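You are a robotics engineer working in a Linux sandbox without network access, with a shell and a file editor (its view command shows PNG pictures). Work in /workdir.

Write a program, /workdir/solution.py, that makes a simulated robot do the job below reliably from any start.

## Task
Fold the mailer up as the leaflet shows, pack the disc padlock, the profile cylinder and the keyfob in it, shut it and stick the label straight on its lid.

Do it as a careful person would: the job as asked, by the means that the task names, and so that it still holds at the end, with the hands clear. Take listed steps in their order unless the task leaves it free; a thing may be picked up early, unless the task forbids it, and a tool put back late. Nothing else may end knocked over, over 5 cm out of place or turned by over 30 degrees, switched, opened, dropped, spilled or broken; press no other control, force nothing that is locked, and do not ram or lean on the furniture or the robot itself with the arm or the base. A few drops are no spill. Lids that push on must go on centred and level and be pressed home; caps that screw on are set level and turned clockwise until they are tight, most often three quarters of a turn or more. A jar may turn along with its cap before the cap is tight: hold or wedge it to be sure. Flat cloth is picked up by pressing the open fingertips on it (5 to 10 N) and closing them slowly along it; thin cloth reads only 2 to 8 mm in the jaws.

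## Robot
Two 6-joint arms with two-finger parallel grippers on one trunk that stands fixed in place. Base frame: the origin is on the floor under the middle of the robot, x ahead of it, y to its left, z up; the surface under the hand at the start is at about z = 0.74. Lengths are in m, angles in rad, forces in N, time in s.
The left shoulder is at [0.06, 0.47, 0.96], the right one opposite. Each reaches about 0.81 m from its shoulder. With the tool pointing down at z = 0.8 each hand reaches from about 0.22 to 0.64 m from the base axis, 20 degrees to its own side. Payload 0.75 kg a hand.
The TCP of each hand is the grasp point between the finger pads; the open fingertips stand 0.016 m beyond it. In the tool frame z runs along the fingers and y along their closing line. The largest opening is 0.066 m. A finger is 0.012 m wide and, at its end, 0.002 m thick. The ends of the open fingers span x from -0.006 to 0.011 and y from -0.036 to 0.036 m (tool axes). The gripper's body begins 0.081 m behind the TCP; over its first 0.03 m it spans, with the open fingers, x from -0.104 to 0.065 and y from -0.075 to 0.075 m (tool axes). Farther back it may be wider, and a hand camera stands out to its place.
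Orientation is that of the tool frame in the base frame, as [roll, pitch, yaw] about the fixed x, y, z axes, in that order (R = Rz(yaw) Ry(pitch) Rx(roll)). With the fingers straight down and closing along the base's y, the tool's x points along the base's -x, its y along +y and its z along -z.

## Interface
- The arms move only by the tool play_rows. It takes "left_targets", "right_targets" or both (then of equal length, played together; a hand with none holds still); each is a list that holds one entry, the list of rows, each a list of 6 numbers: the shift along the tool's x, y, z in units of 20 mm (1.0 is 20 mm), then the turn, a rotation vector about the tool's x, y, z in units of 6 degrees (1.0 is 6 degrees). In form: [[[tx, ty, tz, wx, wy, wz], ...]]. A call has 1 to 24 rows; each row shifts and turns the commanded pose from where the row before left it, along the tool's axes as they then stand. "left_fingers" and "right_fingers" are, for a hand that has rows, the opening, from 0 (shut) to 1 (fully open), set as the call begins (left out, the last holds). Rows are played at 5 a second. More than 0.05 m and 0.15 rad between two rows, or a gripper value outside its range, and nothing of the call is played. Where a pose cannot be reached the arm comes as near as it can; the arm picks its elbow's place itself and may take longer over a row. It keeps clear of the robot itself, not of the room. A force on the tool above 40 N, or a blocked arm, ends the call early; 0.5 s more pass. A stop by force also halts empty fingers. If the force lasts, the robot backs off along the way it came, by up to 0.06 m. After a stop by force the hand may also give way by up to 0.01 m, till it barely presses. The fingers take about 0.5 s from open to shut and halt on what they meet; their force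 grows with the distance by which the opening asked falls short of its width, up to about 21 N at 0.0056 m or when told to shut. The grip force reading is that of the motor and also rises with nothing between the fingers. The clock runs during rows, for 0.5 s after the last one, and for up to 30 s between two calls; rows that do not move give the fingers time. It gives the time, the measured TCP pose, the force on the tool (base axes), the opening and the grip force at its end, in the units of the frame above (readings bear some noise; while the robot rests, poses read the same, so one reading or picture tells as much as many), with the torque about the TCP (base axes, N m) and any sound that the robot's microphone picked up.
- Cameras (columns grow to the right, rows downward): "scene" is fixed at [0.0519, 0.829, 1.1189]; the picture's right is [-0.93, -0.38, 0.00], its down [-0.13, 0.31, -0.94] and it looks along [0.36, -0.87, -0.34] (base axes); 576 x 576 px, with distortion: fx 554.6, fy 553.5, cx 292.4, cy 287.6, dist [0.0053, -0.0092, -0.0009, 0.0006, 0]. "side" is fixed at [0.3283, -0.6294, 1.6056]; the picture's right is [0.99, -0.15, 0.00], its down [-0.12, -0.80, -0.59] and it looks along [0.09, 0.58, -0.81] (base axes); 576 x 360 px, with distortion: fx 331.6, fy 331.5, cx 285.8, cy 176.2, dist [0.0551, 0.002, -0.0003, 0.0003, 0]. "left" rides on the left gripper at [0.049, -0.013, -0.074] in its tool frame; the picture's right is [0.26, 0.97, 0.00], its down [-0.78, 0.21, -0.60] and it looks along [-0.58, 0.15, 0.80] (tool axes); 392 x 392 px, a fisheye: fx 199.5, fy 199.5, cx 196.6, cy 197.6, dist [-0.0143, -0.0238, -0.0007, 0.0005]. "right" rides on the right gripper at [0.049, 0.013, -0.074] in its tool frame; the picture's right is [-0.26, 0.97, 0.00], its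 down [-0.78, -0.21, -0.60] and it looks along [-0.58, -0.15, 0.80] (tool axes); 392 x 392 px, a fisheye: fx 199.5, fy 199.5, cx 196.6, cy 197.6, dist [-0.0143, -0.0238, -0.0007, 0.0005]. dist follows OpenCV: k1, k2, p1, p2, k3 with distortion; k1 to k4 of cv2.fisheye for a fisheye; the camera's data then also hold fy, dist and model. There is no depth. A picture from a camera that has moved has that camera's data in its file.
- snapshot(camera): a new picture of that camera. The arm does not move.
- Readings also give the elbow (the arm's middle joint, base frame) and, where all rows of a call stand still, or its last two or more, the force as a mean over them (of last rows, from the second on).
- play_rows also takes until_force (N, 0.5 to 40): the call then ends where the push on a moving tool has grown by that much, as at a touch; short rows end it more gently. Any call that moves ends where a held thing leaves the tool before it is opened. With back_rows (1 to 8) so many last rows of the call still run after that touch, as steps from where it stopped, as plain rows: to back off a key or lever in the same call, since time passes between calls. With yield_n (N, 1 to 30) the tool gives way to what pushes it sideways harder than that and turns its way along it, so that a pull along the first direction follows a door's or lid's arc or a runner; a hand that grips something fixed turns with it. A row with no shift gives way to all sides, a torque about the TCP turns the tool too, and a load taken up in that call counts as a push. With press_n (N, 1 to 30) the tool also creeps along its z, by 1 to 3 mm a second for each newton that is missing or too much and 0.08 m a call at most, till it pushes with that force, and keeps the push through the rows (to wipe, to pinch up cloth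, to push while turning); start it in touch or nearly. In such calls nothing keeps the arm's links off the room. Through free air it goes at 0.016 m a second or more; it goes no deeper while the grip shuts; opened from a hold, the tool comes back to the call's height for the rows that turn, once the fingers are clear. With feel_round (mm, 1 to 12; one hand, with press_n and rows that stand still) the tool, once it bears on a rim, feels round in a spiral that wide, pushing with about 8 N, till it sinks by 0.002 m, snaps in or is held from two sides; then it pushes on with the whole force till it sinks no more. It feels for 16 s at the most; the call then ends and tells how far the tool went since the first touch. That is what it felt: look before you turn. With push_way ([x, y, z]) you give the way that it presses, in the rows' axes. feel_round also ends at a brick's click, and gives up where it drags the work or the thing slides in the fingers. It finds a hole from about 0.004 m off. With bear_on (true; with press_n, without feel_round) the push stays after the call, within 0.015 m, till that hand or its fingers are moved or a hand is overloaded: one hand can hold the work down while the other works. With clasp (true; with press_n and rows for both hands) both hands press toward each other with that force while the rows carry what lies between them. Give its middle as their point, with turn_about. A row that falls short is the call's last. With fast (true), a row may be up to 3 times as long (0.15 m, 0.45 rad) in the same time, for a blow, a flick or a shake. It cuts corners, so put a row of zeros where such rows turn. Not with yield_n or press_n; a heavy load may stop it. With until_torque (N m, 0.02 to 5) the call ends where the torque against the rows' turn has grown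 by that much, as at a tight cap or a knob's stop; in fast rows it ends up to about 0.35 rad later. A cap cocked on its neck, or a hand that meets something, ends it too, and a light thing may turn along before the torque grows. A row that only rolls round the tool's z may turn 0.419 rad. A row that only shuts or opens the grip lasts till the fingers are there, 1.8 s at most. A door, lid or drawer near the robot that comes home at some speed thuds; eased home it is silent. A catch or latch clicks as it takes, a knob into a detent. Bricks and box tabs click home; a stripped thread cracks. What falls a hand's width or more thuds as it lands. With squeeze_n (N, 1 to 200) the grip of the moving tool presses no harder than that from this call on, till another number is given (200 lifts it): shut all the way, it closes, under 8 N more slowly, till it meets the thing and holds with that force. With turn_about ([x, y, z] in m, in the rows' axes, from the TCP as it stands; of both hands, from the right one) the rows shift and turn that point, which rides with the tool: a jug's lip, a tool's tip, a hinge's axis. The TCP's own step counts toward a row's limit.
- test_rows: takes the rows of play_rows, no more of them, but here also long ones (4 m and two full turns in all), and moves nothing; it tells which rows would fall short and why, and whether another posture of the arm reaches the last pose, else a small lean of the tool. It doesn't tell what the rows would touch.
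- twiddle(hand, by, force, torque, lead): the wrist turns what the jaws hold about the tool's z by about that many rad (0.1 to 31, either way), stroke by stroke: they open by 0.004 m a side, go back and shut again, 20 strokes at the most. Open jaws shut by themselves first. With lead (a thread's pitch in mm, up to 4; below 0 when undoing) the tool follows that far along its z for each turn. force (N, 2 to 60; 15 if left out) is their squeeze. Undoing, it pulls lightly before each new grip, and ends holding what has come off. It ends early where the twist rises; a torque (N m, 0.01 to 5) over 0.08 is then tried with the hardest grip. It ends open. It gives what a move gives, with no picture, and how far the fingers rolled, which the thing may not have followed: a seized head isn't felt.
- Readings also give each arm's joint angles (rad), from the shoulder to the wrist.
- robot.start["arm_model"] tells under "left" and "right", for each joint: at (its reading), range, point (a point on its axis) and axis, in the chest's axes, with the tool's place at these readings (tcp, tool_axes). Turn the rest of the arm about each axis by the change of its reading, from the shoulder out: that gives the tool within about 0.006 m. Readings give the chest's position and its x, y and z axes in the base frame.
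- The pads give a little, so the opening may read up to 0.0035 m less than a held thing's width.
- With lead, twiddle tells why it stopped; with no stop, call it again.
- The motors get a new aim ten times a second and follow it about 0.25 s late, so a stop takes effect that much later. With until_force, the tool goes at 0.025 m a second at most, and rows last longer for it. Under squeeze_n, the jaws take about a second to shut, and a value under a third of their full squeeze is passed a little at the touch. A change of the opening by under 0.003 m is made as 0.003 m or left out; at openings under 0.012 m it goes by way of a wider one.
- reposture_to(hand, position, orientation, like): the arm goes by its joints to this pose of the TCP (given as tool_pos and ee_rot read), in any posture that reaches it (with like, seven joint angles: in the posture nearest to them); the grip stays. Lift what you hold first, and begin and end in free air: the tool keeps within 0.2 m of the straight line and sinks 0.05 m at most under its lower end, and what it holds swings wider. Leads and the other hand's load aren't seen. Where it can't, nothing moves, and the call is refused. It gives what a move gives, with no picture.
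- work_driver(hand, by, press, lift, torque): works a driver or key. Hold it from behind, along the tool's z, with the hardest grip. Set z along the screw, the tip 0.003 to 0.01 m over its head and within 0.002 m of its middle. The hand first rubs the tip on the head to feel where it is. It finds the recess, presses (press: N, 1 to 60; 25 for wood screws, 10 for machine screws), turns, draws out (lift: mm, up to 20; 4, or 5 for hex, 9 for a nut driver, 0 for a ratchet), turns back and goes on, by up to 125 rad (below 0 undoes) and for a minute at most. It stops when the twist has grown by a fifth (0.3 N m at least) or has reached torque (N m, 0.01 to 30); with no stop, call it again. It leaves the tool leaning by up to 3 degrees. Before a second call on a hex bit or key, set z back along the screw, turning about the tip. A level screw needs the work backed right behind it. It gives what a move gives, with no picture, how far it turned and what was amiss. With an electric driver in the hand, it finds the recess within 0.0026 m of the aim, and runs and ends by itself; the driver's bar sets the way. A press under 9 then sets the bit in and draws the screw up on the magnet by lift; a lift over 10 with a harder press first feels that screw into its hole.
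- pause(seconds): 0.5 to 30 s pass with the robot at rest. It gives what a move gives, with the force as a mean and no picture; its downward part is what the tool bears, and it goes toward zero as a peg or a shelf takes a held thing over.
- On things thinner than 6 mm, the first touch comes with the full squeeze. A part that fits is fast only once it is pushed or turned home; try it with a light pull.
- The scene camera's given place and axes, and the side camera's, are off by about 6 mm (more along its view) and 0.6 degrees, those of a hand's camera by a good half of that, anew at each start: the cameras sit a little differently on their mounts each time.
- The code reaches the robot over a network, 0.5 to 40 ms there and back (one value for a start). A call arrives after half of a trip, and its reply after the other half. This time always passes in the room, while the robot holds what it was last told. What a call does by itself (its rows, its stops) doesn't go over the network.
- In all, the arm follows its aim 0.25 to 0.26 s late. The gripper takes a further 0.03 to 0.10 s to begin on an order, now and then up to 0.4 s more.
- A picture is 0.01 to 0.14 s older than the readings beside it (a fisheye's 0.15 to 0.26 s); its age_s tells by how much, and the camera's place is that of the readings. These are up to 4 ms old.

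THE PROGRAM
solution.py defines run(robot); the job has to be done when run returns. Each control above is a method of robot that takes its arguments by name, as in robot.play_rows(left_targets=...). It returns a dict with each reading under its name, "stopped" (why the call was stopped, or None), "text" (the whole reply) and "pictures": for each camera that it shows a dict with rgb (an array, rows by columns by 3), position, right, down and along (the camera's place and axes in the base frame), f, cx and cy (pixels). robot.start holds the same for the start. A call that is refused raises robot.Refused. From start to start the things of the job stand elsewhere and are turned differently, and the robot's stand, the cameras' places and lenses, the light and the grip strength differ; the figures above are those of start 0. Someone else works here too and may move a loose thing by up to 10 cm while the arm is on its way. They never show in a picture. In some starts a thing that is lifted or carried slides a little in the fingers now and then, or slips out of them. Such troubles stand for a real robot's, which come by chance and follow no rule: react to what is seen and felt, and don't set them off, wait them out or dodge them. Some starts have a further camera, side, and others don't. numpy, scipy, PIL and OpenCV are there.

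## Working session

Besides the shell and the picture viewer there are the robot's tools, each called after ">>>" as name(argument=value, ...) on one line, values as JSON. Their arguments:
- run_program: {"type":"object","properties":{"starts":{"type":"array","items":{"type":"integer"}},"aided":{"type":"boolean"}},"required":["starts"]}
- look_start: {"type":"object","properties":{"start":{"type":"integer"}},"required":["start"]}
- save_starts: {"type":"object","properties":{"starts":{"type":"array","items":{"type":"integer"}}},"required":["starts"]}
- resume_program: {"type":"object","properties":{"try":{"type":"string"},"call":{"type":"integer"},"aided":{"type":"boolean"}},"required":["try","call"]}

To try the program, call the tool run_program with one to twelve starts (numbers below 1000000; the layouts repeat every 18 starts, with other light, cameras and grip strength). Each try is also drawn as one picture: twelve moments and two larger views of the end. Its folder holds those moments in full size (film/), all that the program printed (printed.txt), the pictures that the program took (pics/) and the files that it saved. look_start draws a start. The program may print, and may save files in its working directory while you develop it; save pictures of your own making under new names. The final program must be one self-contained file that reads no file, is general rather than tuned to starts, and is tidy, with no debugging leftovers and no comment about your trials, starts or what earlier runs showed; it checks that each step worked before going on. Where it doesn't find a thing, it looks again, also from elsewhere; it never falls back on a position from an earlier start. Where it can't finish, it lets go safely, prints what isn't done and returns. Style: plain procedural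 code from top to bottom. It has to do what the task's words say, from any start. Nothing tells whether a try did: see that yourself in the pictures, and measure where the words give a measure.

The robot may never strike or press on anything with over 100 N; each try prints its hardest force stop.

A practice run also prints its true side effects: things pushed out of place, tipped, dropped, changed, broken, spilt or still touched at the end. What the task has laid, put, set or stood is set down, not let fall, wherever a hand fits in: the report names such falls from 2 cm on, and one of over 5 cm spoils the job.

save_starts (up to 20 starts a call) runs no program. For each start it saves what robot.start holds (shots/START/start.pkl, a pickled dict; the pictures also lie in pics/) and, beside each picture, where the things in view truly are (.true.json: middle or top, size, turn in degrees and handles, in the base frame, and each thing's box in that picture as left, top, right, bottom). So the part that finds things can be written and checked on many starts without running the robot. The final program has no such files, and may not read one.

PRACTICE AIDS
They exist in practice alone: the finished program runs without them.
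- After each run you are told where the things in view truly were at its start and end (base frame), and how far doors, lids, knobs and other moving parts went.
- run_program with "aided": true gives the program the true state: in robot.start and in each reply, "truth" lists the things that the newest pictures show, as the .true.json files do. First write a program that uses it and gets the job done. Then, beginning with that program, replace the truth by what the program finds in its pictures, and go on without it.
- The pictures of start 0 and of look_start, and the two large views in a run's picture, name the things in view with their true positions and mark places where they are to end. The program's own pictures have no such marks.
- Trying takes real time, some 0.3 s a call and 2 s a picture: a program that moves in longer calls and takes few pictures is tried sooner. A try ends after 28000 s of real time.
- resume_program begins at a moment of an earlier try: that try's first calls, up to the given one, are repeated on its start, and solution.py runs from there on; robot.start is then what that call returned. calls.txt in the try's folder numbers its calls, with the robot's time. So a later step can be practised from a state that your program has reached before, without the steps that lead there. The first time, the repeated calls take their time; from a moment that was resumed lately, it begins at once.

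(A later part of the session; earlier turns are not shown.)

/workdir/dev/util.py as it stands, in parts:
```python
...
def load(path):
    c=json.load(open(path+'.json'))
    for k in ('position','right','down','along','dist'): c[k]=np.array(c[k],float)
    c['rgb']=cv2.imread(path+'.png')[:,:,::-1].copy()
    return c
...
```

```bash
cd /workdir; ls; ls dev runs; cat dev/lib0.py dev/kin0.py dev/mov0.py
```

```text
dev
pics
runs
shots
solution.py
start0
v
dev:
dbg.py
e1.py
e2.py
e3.py
e4.py
e5.py
grip0.py
kin0.py
lib0.py
mov0.py
rect.py
t1.py
t2.py
t3.py
t4.py
t5.py
t6.py
util.py
vis0.py

runs:
002_start0
003_start0
004_start0
005_start0
005_start13
005_start8
006_start0
007_start0
008_start1
008_start11
008_start14
008_start8
import numpy as np, cv2, pickle
from scipy.spatial.transform import Rotation as Rot
np.set_printoptions(precision=4, suppress=True, linewidth=200)
HANDS = ('left', 'right')
S = {'cmd': {}, 'log': []}
def rot(axis, deg): return Rot.from_euler(axis, deg, degrees=True).as_matrix()
DOWN = np.diag([-1., 1., -1.])
def pose(p, R=np.eye(3)):
    T = np.eye(4); T[:3, :3] = R; T[:3, 3] = p; return T
def inv(T): return pose(-T[:3, :3].T @ T[:3, 3], T[:3, :3].T)
def rotvec(R): return Rot.from_matrix(R).as_rotvec()
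def turn(v): return Rot.from_rotvec(v).as_matrix()
def read(h):
    r = S['now']; return pose(r[h + '_tool_pos'], Rot.from_euler('xyz', r[h + '_ee_rot']).as_matrix())
def blend(A, B, t):
    return pose(A[:3, 3] + t * (B[:3, 3] - A[:3, 3]), A[:3, :3] @ turn(t * rotvec(A[:3, :3].T @ B[:3, :3])))
def begin(robot):
    S['robot'] = robot; S['now'] = robot.start
    for h in HANDS: S['cmd'][h] = read(h)
def row(A, B):
    D = inv(A) @ B
    return [float(v) for v in np.r_[D[:3, 3] / 0.02, rotvec(D[:3, :3]) / np.radians(6)]]
def move(paths, fingers={}, step=0.03, astep=0.12, rest=0, **opt):
    paths = {h: [S['cmd'][h]] + (list(p) if isinstance(p, list) else [p]) for h, p in paths.items()}
    m = max(len(p) for p in paths.values())
    for p in paths.values(): p += [p[-1]] * (m - len(p))
    fine = {h: [p[0]] for h, p in paths.items()}
    for k in range(1, m):
        n = 1
        for p in paths.values():
            D = inv(p[k - 1]) @ p[k]
            n = max(n, int(np.ceil(np.linalg.norm(D[:3, 3]) / step)), int(np.ceil(np.linalg.norm(rotvec(D[:3, :3])) / astep)))
        for h, p in paths.items(): fine[h] += [blend(p[k - 1], p[k], (i + 1) / n) for i in range(n)]
    for h in fine: fine[h] += [fine[h][-1]] * rest
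    n = len(next(iter(fine.values()))) - 1
    for a in range(0, n, 24):
        args = dict(opt)
        for h, p in fine.items():
            args[h + '_targets'] = [[row(p[i], p[i + 1]) for i in range(a, min(a + 24, n))]]
            if h in fingers: args[h + '_fingers'] = fingers[h]
        r = S['robot'].play_rows(**args); S['now'] = r
        for h, p in fine.items(): S['cmd'][h] = p[min(a + 24, n)]
        extra = [l for l in r['text'].split('\n') if not l.startswith(('clock', 'left_', 'right_', 'chest', 'left joints', 'right joints', 'stops so far', 'stopped in'))]
        if extra or r['stopped']: print('   !', r['stopped'], extra)
        S['log'].append(('move', {k: v for k, v in r.items() if k not in ('pictures', 'truth')}, {h: S['cmd'][h].copy() for h in HANDS}))
        if r['stopped'] or 'out of reach' in r['text']: return False
    return True
def snap(cam):
    r = S['robot'].snapshot(camera=cam); c = r['pictures'][cam]
    S['truth'] = {t['name']: t for t in r.get('truth', [])}
    S['log'].append(('snap', cam, c, {k: v for k, v in S['now'].items() if k not in ('pictures', 'truth')}, S['truth']))
    return c
def show(h, tag=''):
    T = read(h); D = T[:3, 3] - S['cmd'][h][:3, 3]; r = S['now']
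    print(tag, h[0], 't', r['clock'], 'pos', T[:3, 3], 'read-cmd', np.round(D * 1000, 1), np.round(np.degrees(rotvec(T[:3, :3] @ S['cmd'][h][:3, :3].T)), 1), 'F', r[h + '_ft_force'], 'w', r[h + '_gripper_width'])
def dump():
    pickle.dump(S['log'], open('log.pkl', 'wb'))
USED = [0, 1, 3, 4, 5, 6]
ARM = {}
def learn_arms(start):
    for h in HANDS:
        m = start['arm_model'][h]; chest = np.array(start['chest position'])
        u, _, v = np.linalg.svd(np.array(m['tool_axes']).T)
        ax = np.array(m['axis'])[USED]
        ARM[h] = {'at': np.array(m['at'])[USED], 'range': np.array(m['range'])[USED], 'point': np.array(m['point'])[USED] + [0, 0, 0.96],
                  'axis': ax / np.linalg.norm(ax, axis=1)[:, None], 'tool': pose(np.array(m['tcp']) + [0, 0, 0.96], u @ v)}
def fk(h, q):
    a = ARM[h]; T = np.eye(4); pts = []; axs = []
    for p, w, d in zip(a['point'], a['axis'], q - a['at']):
        pts.append(T[:3, :3] @ p + T[:3, 3]); axs.append(T[:3, :3] @ w)
        R = cv2.Rodrigues(w * d)[0]; T = T @ pose(p - R @ p, R)
    T = T @ a['tool']; axs = np.array(axs)
    return T, np.r_[np.cross(axs, T[:3, 3] - np.array(pts)).T, axs.T], np.array(pts)
def gap(A, B): return np.r_[B[:3, 3] - A[:3, 3], cv2.Rodrigues(B[:3, :3] @ A[:3, :3].T)[0].ravel()]
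def ik(h, T, q):
    q = np.array(q, float)
    for _ in range(40):
        A, J, _ = fk(h, q); e = gap(A, T)
        if np.abs(e).max() < 2e-5: break
        d = np.linalg.solve(J.T @ J + 1e-5 * np.eye(6), J.T @ e)
        q = np.clip(q + d * min(1, 0.4 / np.abs(d).max()), ARM[h]['range'][:, 0], ARM[h]['range'][:, 1])
    return q, np.linalg.norm(e[:3]) + 0.1 * np.linalg.norm(e[3:])
def joints(h): return np.array(S['now'][h + '_joint angles'])[USED]
RUB = np.array([2.4, 3.0, 3.0, 2.3, 3.8, 3.0]) / 1000
RUB_LOAD = np.array([0, 1.25, 1.1, 2.5, 0, 0]) / 1000
SAG = np.array([0, 2.05, 2.0, 9.2, 4.5, 5.0]) / 1000
def weight_torques(h, q):
    T, J, pts = fk(h, q); ax = J[3:].T; tau = np.zeros(6)
    for P, n, w in ((pts[2], 2, 7.85), (pts[4], 4, 6.87), (T[:3, 3] - 0.1 * T[:3, 2] - 0.01 * T[:3, 0], 6, 8.83)):
        d = P - pts[:n]; tau[:n] += w * (ax[:n, 1] * d[:, 0] - ax[:n, 0] * d[:, 1])
    return tau
def real(h): return fk(h, ik(h, read(h), joints(h))[0] + S['off'][h])[0]
def anchor(h, T):
    q, e = ik(h, T, joints(h))
    like = np.zeros(7); like[USED] = q
    r = S['robot'].reposture_to(hand=h, position=[float(v) for v in T[:3, 3]], orientation=[float(v) for v in Rot.from_matrix(T[:3, :3]).as_euler('xyz')], like=[float(v) for v in like])
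    S['now'] = r; S['cmd'][h] = T; resync(h)
def resync(h):
    S['q'][h] = ik(h, read(h), joints(h))[0]; S['aim'][h] = fk(h, S['q'][h] + S['off'][h])[0]
    tau = weight_torques(h, S['q'][h])
    S['way'][h] = np.clip((ik(h, S['cmd'][h], S['q'][h])[0] + SAG * tau - S['q'][h]) / (RUB + RUB_LOAD * abs(tau)), -1, 1)
def setup(robot):
    begin(robot); learn_arms(robot.start)
    S.update(q={}, aim={}, way={}, off={h: np.zeros(6) for h in HANDS})
    for h in HANDS: resync(h)
def go(paths, fingers={}, step=0.03, astep=0.11, rest=0, **opt):
    paths = {h: [S['aim'][h]] + (list(p) if isinstance(p, list) else [p]) for h, p in paths.items()}
    m = max(len(p) for p in paths.values())
    for p in paths.values(): p += [p[-1]] * (m - len(p))
    fine = {h: [] for h in paths}
    for k in range(1, m):
        n = 1
        for p in paths.values():
            D = gap(p[k - 1], p[k])
            n = max(n, int(np.ceil(np.linalg.norm(D[:3]) / step)), int(np.ceil(np.linalg.norm(D[3:]) / astep)))
        for h, p in paths.items(): fine[h] += [blend(p[k - 1], p[k], (i + 1) / n) for i in range(n)]
    cmds = {}
    for h, p in fine.items():
        cmds[h] = []; q = S['q'][h]; way = S['way'][h]
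        for T in p:
            q1, e = ik(h, T, q + S['off'][h]); q1 = q1 - S['off'][h]
            if e > 0.002: print('   UNREACHABLE', h, T[:3, 3], round(e, 4), q1)
            tau = weight_torques(h, q1); way = np.clip(way + (q1 - q) / 0.001, -1, 1); q = q1
            cmds[h].append(fk(h, q + way * (RUB + RUB_LOAD * abs(tau)) - SAG * tau)[0])
        S['q'][h] = q; S['way'][h] = way; S['aim'][h] = p[-1]
    ok = move(cmds, fingers, step=0.0495, astep=0.148, rest=rest, **opt)
    if not ok and 'measured one' in (S['now']['stopped'] or ''):
        for h in HANDS: S['cmd'][h] = read(h); resync(h)
    return ok
def show(h, tag=''):
    D = gap(S['aim'][h], real(h)); r = S['now']
    print(tag, h[0], 't', r['clock'], 'real-aim', np.round(D[:3] * 1000, 1), np.round(np.degrees(D[3:]), 1), 'F', r[h + '_ft_force'], 'w', r[h + '_gripper_width'])
```

```bash
cd /workdir; cat dev/vis0.py dev/grip0.py dev/dbg.py dev/util.py dev/e5.py
```

```text
# ---- the mailer: panels in the flat blank (mm; x towards the lid, y to the left)
def mirrored(half): return half + [(x, -y) for x, y in half[::-1]]
def flipx(pts): return [(-x, y) for x, y in pts[::-1]]
def flipy(pts): return [(x, -y) for x, y in pts[::-1]]
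EAR = [(64.5, 100), (127, 100), (127, 135), (113, 158), (69, 158), (64.5, 153)]
WING = [(131.5, 92), (243, 92), (221, 150), (192, 150), (170, 139.5), (151, 126), (138, 111), (131.5, 99)]
PANELS = {  # name: parent, hinge point, hinge axis, outline
    'base': (None, None, None, mirrored([(61.5, 103.2)]) [::-1] + mirrored([(-61.5, 103.2)])),
    'back': ('base', (61.5, 0), (0, -1), [(61.5, -100), (128.6, -100), (128.6, 100), (61.5, 100)]),
    'front': ('base', (-61.5, 0), (0, 1), [(-61.5, 100), (-128.3, 100), (-128.3, -100), (-61.5, -100)]),
    'lid': ('back', (128.6, 0), (0, -1), [(128.6, -92), (248.3, -92), (248.3, 92), (128.6, 92)]),
    'tuck': ('lid', (248.3, 0), (0, -1), [(248.3, -88.5), (292, -88.5), (301, -86), (307, -80), (309.5, -71), (309.5, 71), (307, 80), (301, 86), (292, 88.5), (248.3, 88.5)]),
}
for sd, sg in (('L', 1), ('R', -1)):
    fl = (lambda p: p) if sg > 0 else flipy
    PANELS['outer' + sd] = ('base', (0, sg * 103.2), (sg, 0), fl([(-61.5, 103.2), (61.5, 103.2), (61.5, 170.2), (-61.5, 170.2)]))
    PANELS['top' + sd] = ('outer' + sd, (0, sg * 170.2), (sg, 0), fl([(-59.5, 170.2), (59.5, 170.2), (59.5, 177), (-59.5, 177)]))
    PANELS['inner' + sd] = ('top' + sd, (0, sg * 177), (sg, 0), fl([(-58, 177), (58, 177), (55, 243), (-55, 243)]))
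    PANELS['bear' + sd] = ('back', (0, sg * 100), (sg, 0), fl(EAR))
    PANELS['fear' + sd] = ('front', (0, sg * 100), (sg, 0), fl(flipx(EAR)))
    PANELS['wing' + sd] = ('lid', (0, sg * 92), (sg, 0), fl(WING))
HALF = 0.0015
def frames(ang):
    F = {}
    for n, (par, pt, ax, _) in PANELS.items():
        if par is None: F[n] = np.eye(4); continue
        R = turn(np.radians(ang.get(n, 0.0)) * np.array([ax[0], ax[1], 0.0])); p = np.array([pt[0], pt[1], 0]) / 1000
        F[n] = F[par] @ pose(p - R @ p, R)
    return F
def cam_pose(c):
    u, _, v = np.linalg.svd(np.stack([c['right'], c['down'], c['along']], 1))
    return pose(c['position'], u @ v)
def pixels(c, Q):
    x, y, z = Q[..., 0], Q[..., 1], Q[..., 2]; d = c['dist']
    if c['model'] == 'fisheye':
        r = np.hypot(x, y) + 1e-12; t = np.minimum(np.arctan2(r, z), 1.5); t2 = t * t
        k = t * (1 + t2 * (d[0] + t2 * (d[1] + t2 * (d[2] + t2 * d[3])))) / r
        a, b = k * x, k * y
    else:
        z = np.maximum(z, 1e-3); x = x / z; y = y / z; r2 = np.minimum(x * x + y * y, 3); k = 1 + r2 * (d[0] + r2 * (d[1] + r2 * d[4]))
        a = x * k + 2 * d[2] * x * y + d[3] * (r2 + 2 * x * x); b = y * k + d[2] * (r2 + 2 * y * y) + 2 * d[3] * x * y
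    return np.stack([c['f'] * a + c['cx'], c['fy'] * b + c['cy']], -1)
def apply(T, P): return np.asarray(P) @ T[:3, :3].T + T[:3, 3]
def sample(img, uv):
    sh = uv.shape[:-1]; uv = uv.reshape(1, -1, 2).astype(np.float32)
    out = np.concatenate([cv2.remap(img, uv[:, i:i + 30000, 0], uv[:, i:i + 30000, 1], cv2.INTER_LINEAR)[0] for i in range(0, uv.shape[1], 30000)])
    return out.reshape(sh + img.shape[2:])
def inside(poly, P):
    ok = np.zeros(P.shape[:-1], bool)
    for a, b in zip(poly, np.roll(poly, -1, 0)):
        if a[1] != b[1]:
            ok ^= ((a[1] > P[..., 1]) != (b[1] > P[..., 1])) & (P[..., 0] < a[0] + (P[..., 1] - a[1]) * (b[0] - a[0]) / (b[1] - a[1]))
    return ok
POLY = {n: np.array(v[3], float) / 1000 for n, v in PANELS.items()}
def rim_samples(gap=0.005):
    out = []
    for i, (n, poly) in enumerate(POLY.items()):
        for a, b in zip(poly, np.roll(poly, -1, 0)):
            L = np.linalg.norm(b - a); t = (b - a) / L; k = max(1, int(L / gap))
            for j in range(k): out.append(np.r_[i, a + (b - a) * (j + 0.5) / k, t[1], -t[0]])
    return np.array(out)
def slab(*layers):
    return np.array([(x, y, z) for z, x0, x1, y0, y1 in layers for x in (x0, x1) for y in (y0, y1)]) / 1000
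FINGER = slab((16, -3.5, 8.5, 0, 2), (-45, -29, 33, 2, 24), (-55, -29, 33, 2, 27), (-68, -22, 27, 2, 26))
BODY = [slab((-66, -25, 35, -72, 72), (-95, -35, 38, -72, 72)),
        slab((-88, -98, -62, -22, 22), (-130, -106, -66, -22, 22)),
        slab((-110, -70, 0, -15, 15), (-130, -70, 0, -15, 15)),
        slab((-95, -24, 24, -24, 24), (-215, -24, 24, -24, 24))]
def hand_parts(h, width):
    s = 1 if h == 'right' else -1
    return [FINGER + [0, width / 2, 0], FINGER * [1, -1, 1] - [0, width / 2, 0], slab((-68, 40, 60, s * 13 - 14, s * 13 + 14), (-92, 35, 65, s * 13 - 14, s * 13 + 14))] + BODY
SHORT = {'front wall': 'front', 'back wall': 'back', 'lid': 'lid', 'tuck flap': 'tuck'}
for a, b in (('left', 'L'), ('right', 'R')):
    SHORT.update({a + ' outer wall': 'outer' + b, a + ' wall top': 'top' + b, a + ' inner wall': 'inner' + b, a + ' back ear': 'bear' + b, a + ' front ear': 'fear' + b, a + ' lid wing': 'wing' + b})
def tell(cam='side', tag=''):
    snap(cam); t = S['truth']
    m = t.get('mailer', {})
    print(tag, 'mailer', m.get('centre'), m.get('yaw'), m.get('tilt'), {SHORT[n[7:]]: round(v['now']) for n, v in t.items() if 'moves' in v and n[7:] in SHORT and abs(v['now']) > 0.5})
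def at(R, tool_pt, world_pt):
    return pose(np.asarray(world_pt) - R @ np.asarray(tool_pt), R)
def true_start(robot):
    t = {x['name']: x for x in robot.start['truth']}; c = np.array(t['mailer']['centre'])
    angs = [np.arctan2(s * (v['centre'][1] - c[1]), s * (v['centre'][0] - c[0])) - np.pi / 2 for n, v in t.items() if 'moves' in v and ('wall top' in n or 'inner' in n or 'outer' in n) for s in [1 if 'left' in n else -1]]
    return pose([c[0], c[1], 0.74], rot('z', np.degrees(np.mean(angs))))
SIDE = {'left': 1, 'right': -1}
def facing(h, yaw=0, lean=0, fwd=0):
    s = SIDE[h]
    return rot('y', -fwd) @ rot('x', -s * lean) @ rot('z', -s * yaw) @ DOWN
import numpy as np, cv2, json, pickle
from scipy.spatial.transform import Rotation as Rot
def load(path):
    c=json.load(open(path+'.json'))
    for k in ('position','right','down','along','dist'): c[k]=np.array(c[k],float)
    c['rgb']=cv2.imread(path+'.png')[:,:,::-1].copy()
    return c
def camR(c):
    R=np.stack([c['right'],c['down'],c['along']],1)
    u,_,v=np.linalg.svd(R); return u@v
def proj_cam(c,Q):
    x,y,z=Q[...,0],Q[...,1],Q[...,2]; d=c['dist']
    if c['model']=='fisheye':
        r=np.hypot(x,y)+1e-12; t=np.arctan2(r,z); t=np.minimum(t,1.5); t2=t*t
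        td=t*(1+t2*(d[0]+t2*(d[1]+t2*(d[2]+t2*d[3]))))
        a,b=td*x/r,td*y/r
    else:
        z=np.maximum(z,1e-3); x=x/z; y=y/z; r2=np.minimum(x*x+y*y,3); k=1+r2*(d[0]+r2*(d[1]+r2*d[4]))
        a=x*k+2*d[2]*x*y+d[3]*(r2+2*x*x); b=y*k+d[2]*(r2+2*y*y)+2*d[3]*x*y
    return np.stack([c['f']*a+c['cx'],c['fy']*b+c['cy']],-1)
def proj(c,P,R=None,p=None):
    R=camR(c) if R is None else R; p=c['position'] if p is None else p
    return proj_cam(c,(np.asarray(P)-p)@R)
def truth(i):
    th={}
    for c in ['scene','side','left','right']:
        for t in json.load(open(f'/workdir/shots/{i}/pics/000_{c}.true.json'))['things']: th[t['name']]=t
    return th
def Rz(a): return Rot.from_euler('z',a).as_matrix()
def true_box(th):
    m=th['mailer']; c=np.array(m['centre']); angs=[]
    for n,t in th.items():
        if 'moves' in t and ('wall top' in n or 'inner' in n or 'outer' in n):
            d=np.array(t['centre'])-c; s=1 if 'left' in n else -1
            angs.append(np.arctan2(s*d[1],s*d[0])-np.pi/2)
    return np.array([c[0],c[1],0.7415]),np.mean(angs)
def run(robot):
    setup(robot); B = true_start(robot); c = B[:3, 3]
    for h, s in SIDE.items(): anchor(h, pose([0.36, s * 0.3, 0.95], DOWN))
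    for h, s in SIDE.items():
        for k, (x, y, z, yaw, lean, fwd, f) in enumerate([(0.08, 0.05, 0.19, 0, 10, 0, 1), (0.10, 0.10, 0.15, 90, 0, 0, 1), (0.04, 0.13, 0.07, 90, 30, 0, 0.5), (0.0, 0.2, 0.07, 0, 40, 0, 1),
                (0.1, 0.15, 0.1, 130, 20, 0, 1), (0.2, 0.1, 0.12, 140, 25, 10, 0), (0.05, 0.03, 0.07, 0, 30, 10, 0), (0.02, 0.06, 0.12, 45, 15, 10, 1), (0.05, 0.1, 0.08, -30, 20, 0, 0.3), (0.08, 0.05, 0.19, 0, 10, 0, 1)]):
            go({h: pose(c + [x, s * y, z], facing(h, yaw, lean, fwd))}, {h: f}, rest=2); show(h); snap(h)
        go({h: pose([0.36, s * 0.3, 0.95], DOWN)})
    dump()
```

View /workdir/start0/pics/000_scene.png

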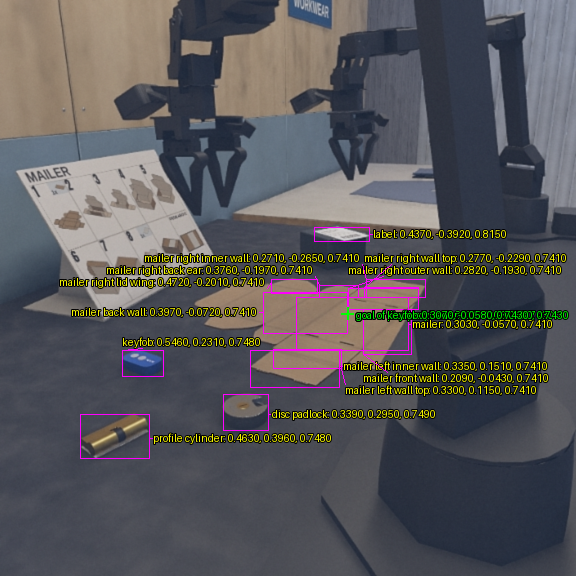

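```bash
cd /workdir; cat dev/t1.py; cat dev/e4.py; python3 -c "
import pickle,numpy as np,cv2
L=pickle.load(open('runs/008_start1/log.pkl','rb'))
ims=[l[2]['rgb'][:,:,::-1] for l in L if l[0]=='snap']
print(len(ims)); print([k for k in L[-2][2].keys()] if L[-2][0]=='snap' else '')
rows=[np.hstack(ims[i:i+5]) for i in range(0,20,5)]
cv2.imwrite('v/cal1.png',np.vstack(rows))
"
```

```text
exec(open('lib0.py').read()); exec(open('vis0.py').read())
from util import truth, true_box
RIM=rim_samples(); names=list(POLY)
P2=RIM[:,1:3]; N2=RIM[:,3:5]
free=np.ones(len(RIM),bool)
for n in names: free&=~inside(POLY[n],P2+N2*0.006)
P2=P2[free];N2=N2[free]
def fit(c,T):  # T camera<-box
    rgb=cv2.GaussianBlur(c['rgb'].astype(np.float32),(0,0),0.7)
    f=rgb[...,0]*1.0+rgb[...,1]*0.3-rgb[...,2]*0.8
    for rng in (25,15,8,5,3,3):
        eye=inv(T)[:3,3]; far=((P2-eye[:2])*N2).sum(1)>0
        P=np.c_[P2,np.where(far,HALF,-HALF)]; N=np.c_[N2,0*far]; Tn=np.c_[-N2[:,1],N2[:,0],0*far]
        uv=pixels(c,apply(T,P)); t=pixels(c,apply(T,P+Tn*1e-3))-uv; o=pixels(c,apply(T,P+N*1e-3))-uv
        n=np.c_[t[:,1],-t[:,0]]; n/=np.linalg.norm(n,axis=1)[:,None]; n*=np.sign((n*o).sum(1))[:,None]
        s=np.arange(-rng-1,rng+1.1,0.5); v=sample(f,uv[:,None]+s[None,:,None]*n[:,None])
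        g=(v[:,:-4]-v[:,4:]); s=s[2:-2]; k=(g*np.exp(-(s/rng)**2*0.5)).argmax(1); k=np.clip(k,1,len(s)-2); i=np.arange(len(k))
        d=s[k]+0.25*(g[i,k+1]-g[i,k-1])/np.maximum(2*g[i,k]-g[i,k+1]-g[i,k-1],1e-3)
        ok=(g[i,k]>0.4*np.percentile(g[i,k],80))&(np.hypot(uv[:,0]-196,uv[:,1]-196)<205 if c['model']=='fisheye' else True)&(uv>3).all(1)&(uv<c['rgb'].shape[1]-3).all(1)&(np.abs(d)<rng)
        tgt=uv+d[:,None]*n
        from scipy.optimize import least_squares
        def res(x): return ((pixels(c,apply(T@pose(x[:3],turn(x[3:])),P[ok]))-tgt[ok])*n[ok]).sum(1)
        r=least_squares(res,np.zeros(6),loss='cauchy',f_scale=max(0.4,rng/8),x_scale=[.01]*3+[.05]*3)
        T=T@pose(r.x[:3],turn(r.x[3:]))
    return T,r.fun,tgt[ok],P[ok]
if __name__=='__main__':
    log=pickle.load(open('/workdir/runs/003_start0/log.pkl','rb'))
    p,a=true_box(truth(0)); B=pose(p,rot('z',np.degrees(a)))
    ims=[]
    for e in log:
        if e[0]=='snap' and e[1] in HANDS and e[2]['position'][1]<0.4:
            c=e[2]; h=e[1]; C=cam_pose(c); T,r,tgt,P=fit(c,inv(C)@B)
            Ct=B@inv(T); S['now']=e[3]; tool=read(h); toolt=Ct@inv(C)@tool
            print(h,len(r),'med %.2f'%np.median(abs(r)),'tcp err mm',np.round(1000*(toolt[:3,3]-tool[:3,3]),1),'rot err base',np.round(np.degrees(rotvec(toolt[:3,:3]@tool[:3,:3].T)),1),'tool',np.round(np.degrees(rotvec(tool[:3,:3].T@toolt[:3,:3])),1),np.round(e[3][h+'_joint angles'],2))
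            im=cv2.resize(c['rgb'][:,:,::-1],None,fx=1.5,fy=1.5)
            for u in pixels(c,apply(T,P)): cv2.circle(im,(int((u[0]+.5)*1.5),int((u[1]+.5)*1.5)),1,(0,255,0),-1)
            ims.append(im)
    cv2.imwrite('/workdir/v/a.png',np.vstack([np.hstack(ims[1:4]),np.hstack(ims[7:10])]))
def run(robot):
    setup(robot)
    anchor('left', pose([0.36, 0.25, 0.9], DOWN)); tip = [0, 0, 0.016]
    for p, R in (([0.43, 0.25], DOWN), ([0.5, 0.13], rot('x', -35) @ rot('z', -40) @ DOWN)):
        go({'left': at(R, tip, p + [0.77])}, {'left': 0}); go({'left': at(R, tip, p + [0.74])}, step=0.01); S['log'].append(('mark',))
        T = at(R, tip, p + [0.734]); go({'left': T}); 
        for d in np.eye(6):
            for s in (1, -1, 0):
                go({'left': pose(T[:3, 3] + s * d[:3] * 0.004, turn(s * d[3:] * 0.02) @ T[:3, :3])}); 
        S['log'].append(('end',))
        go({'left': at(R, tip, p + [0.79])})
    dump()
20
['position', 'right', 'down', 'along', 'f', 'cx', 'cy', 'fy', 'dist', 'model', 'age_s', 'rgb']
```

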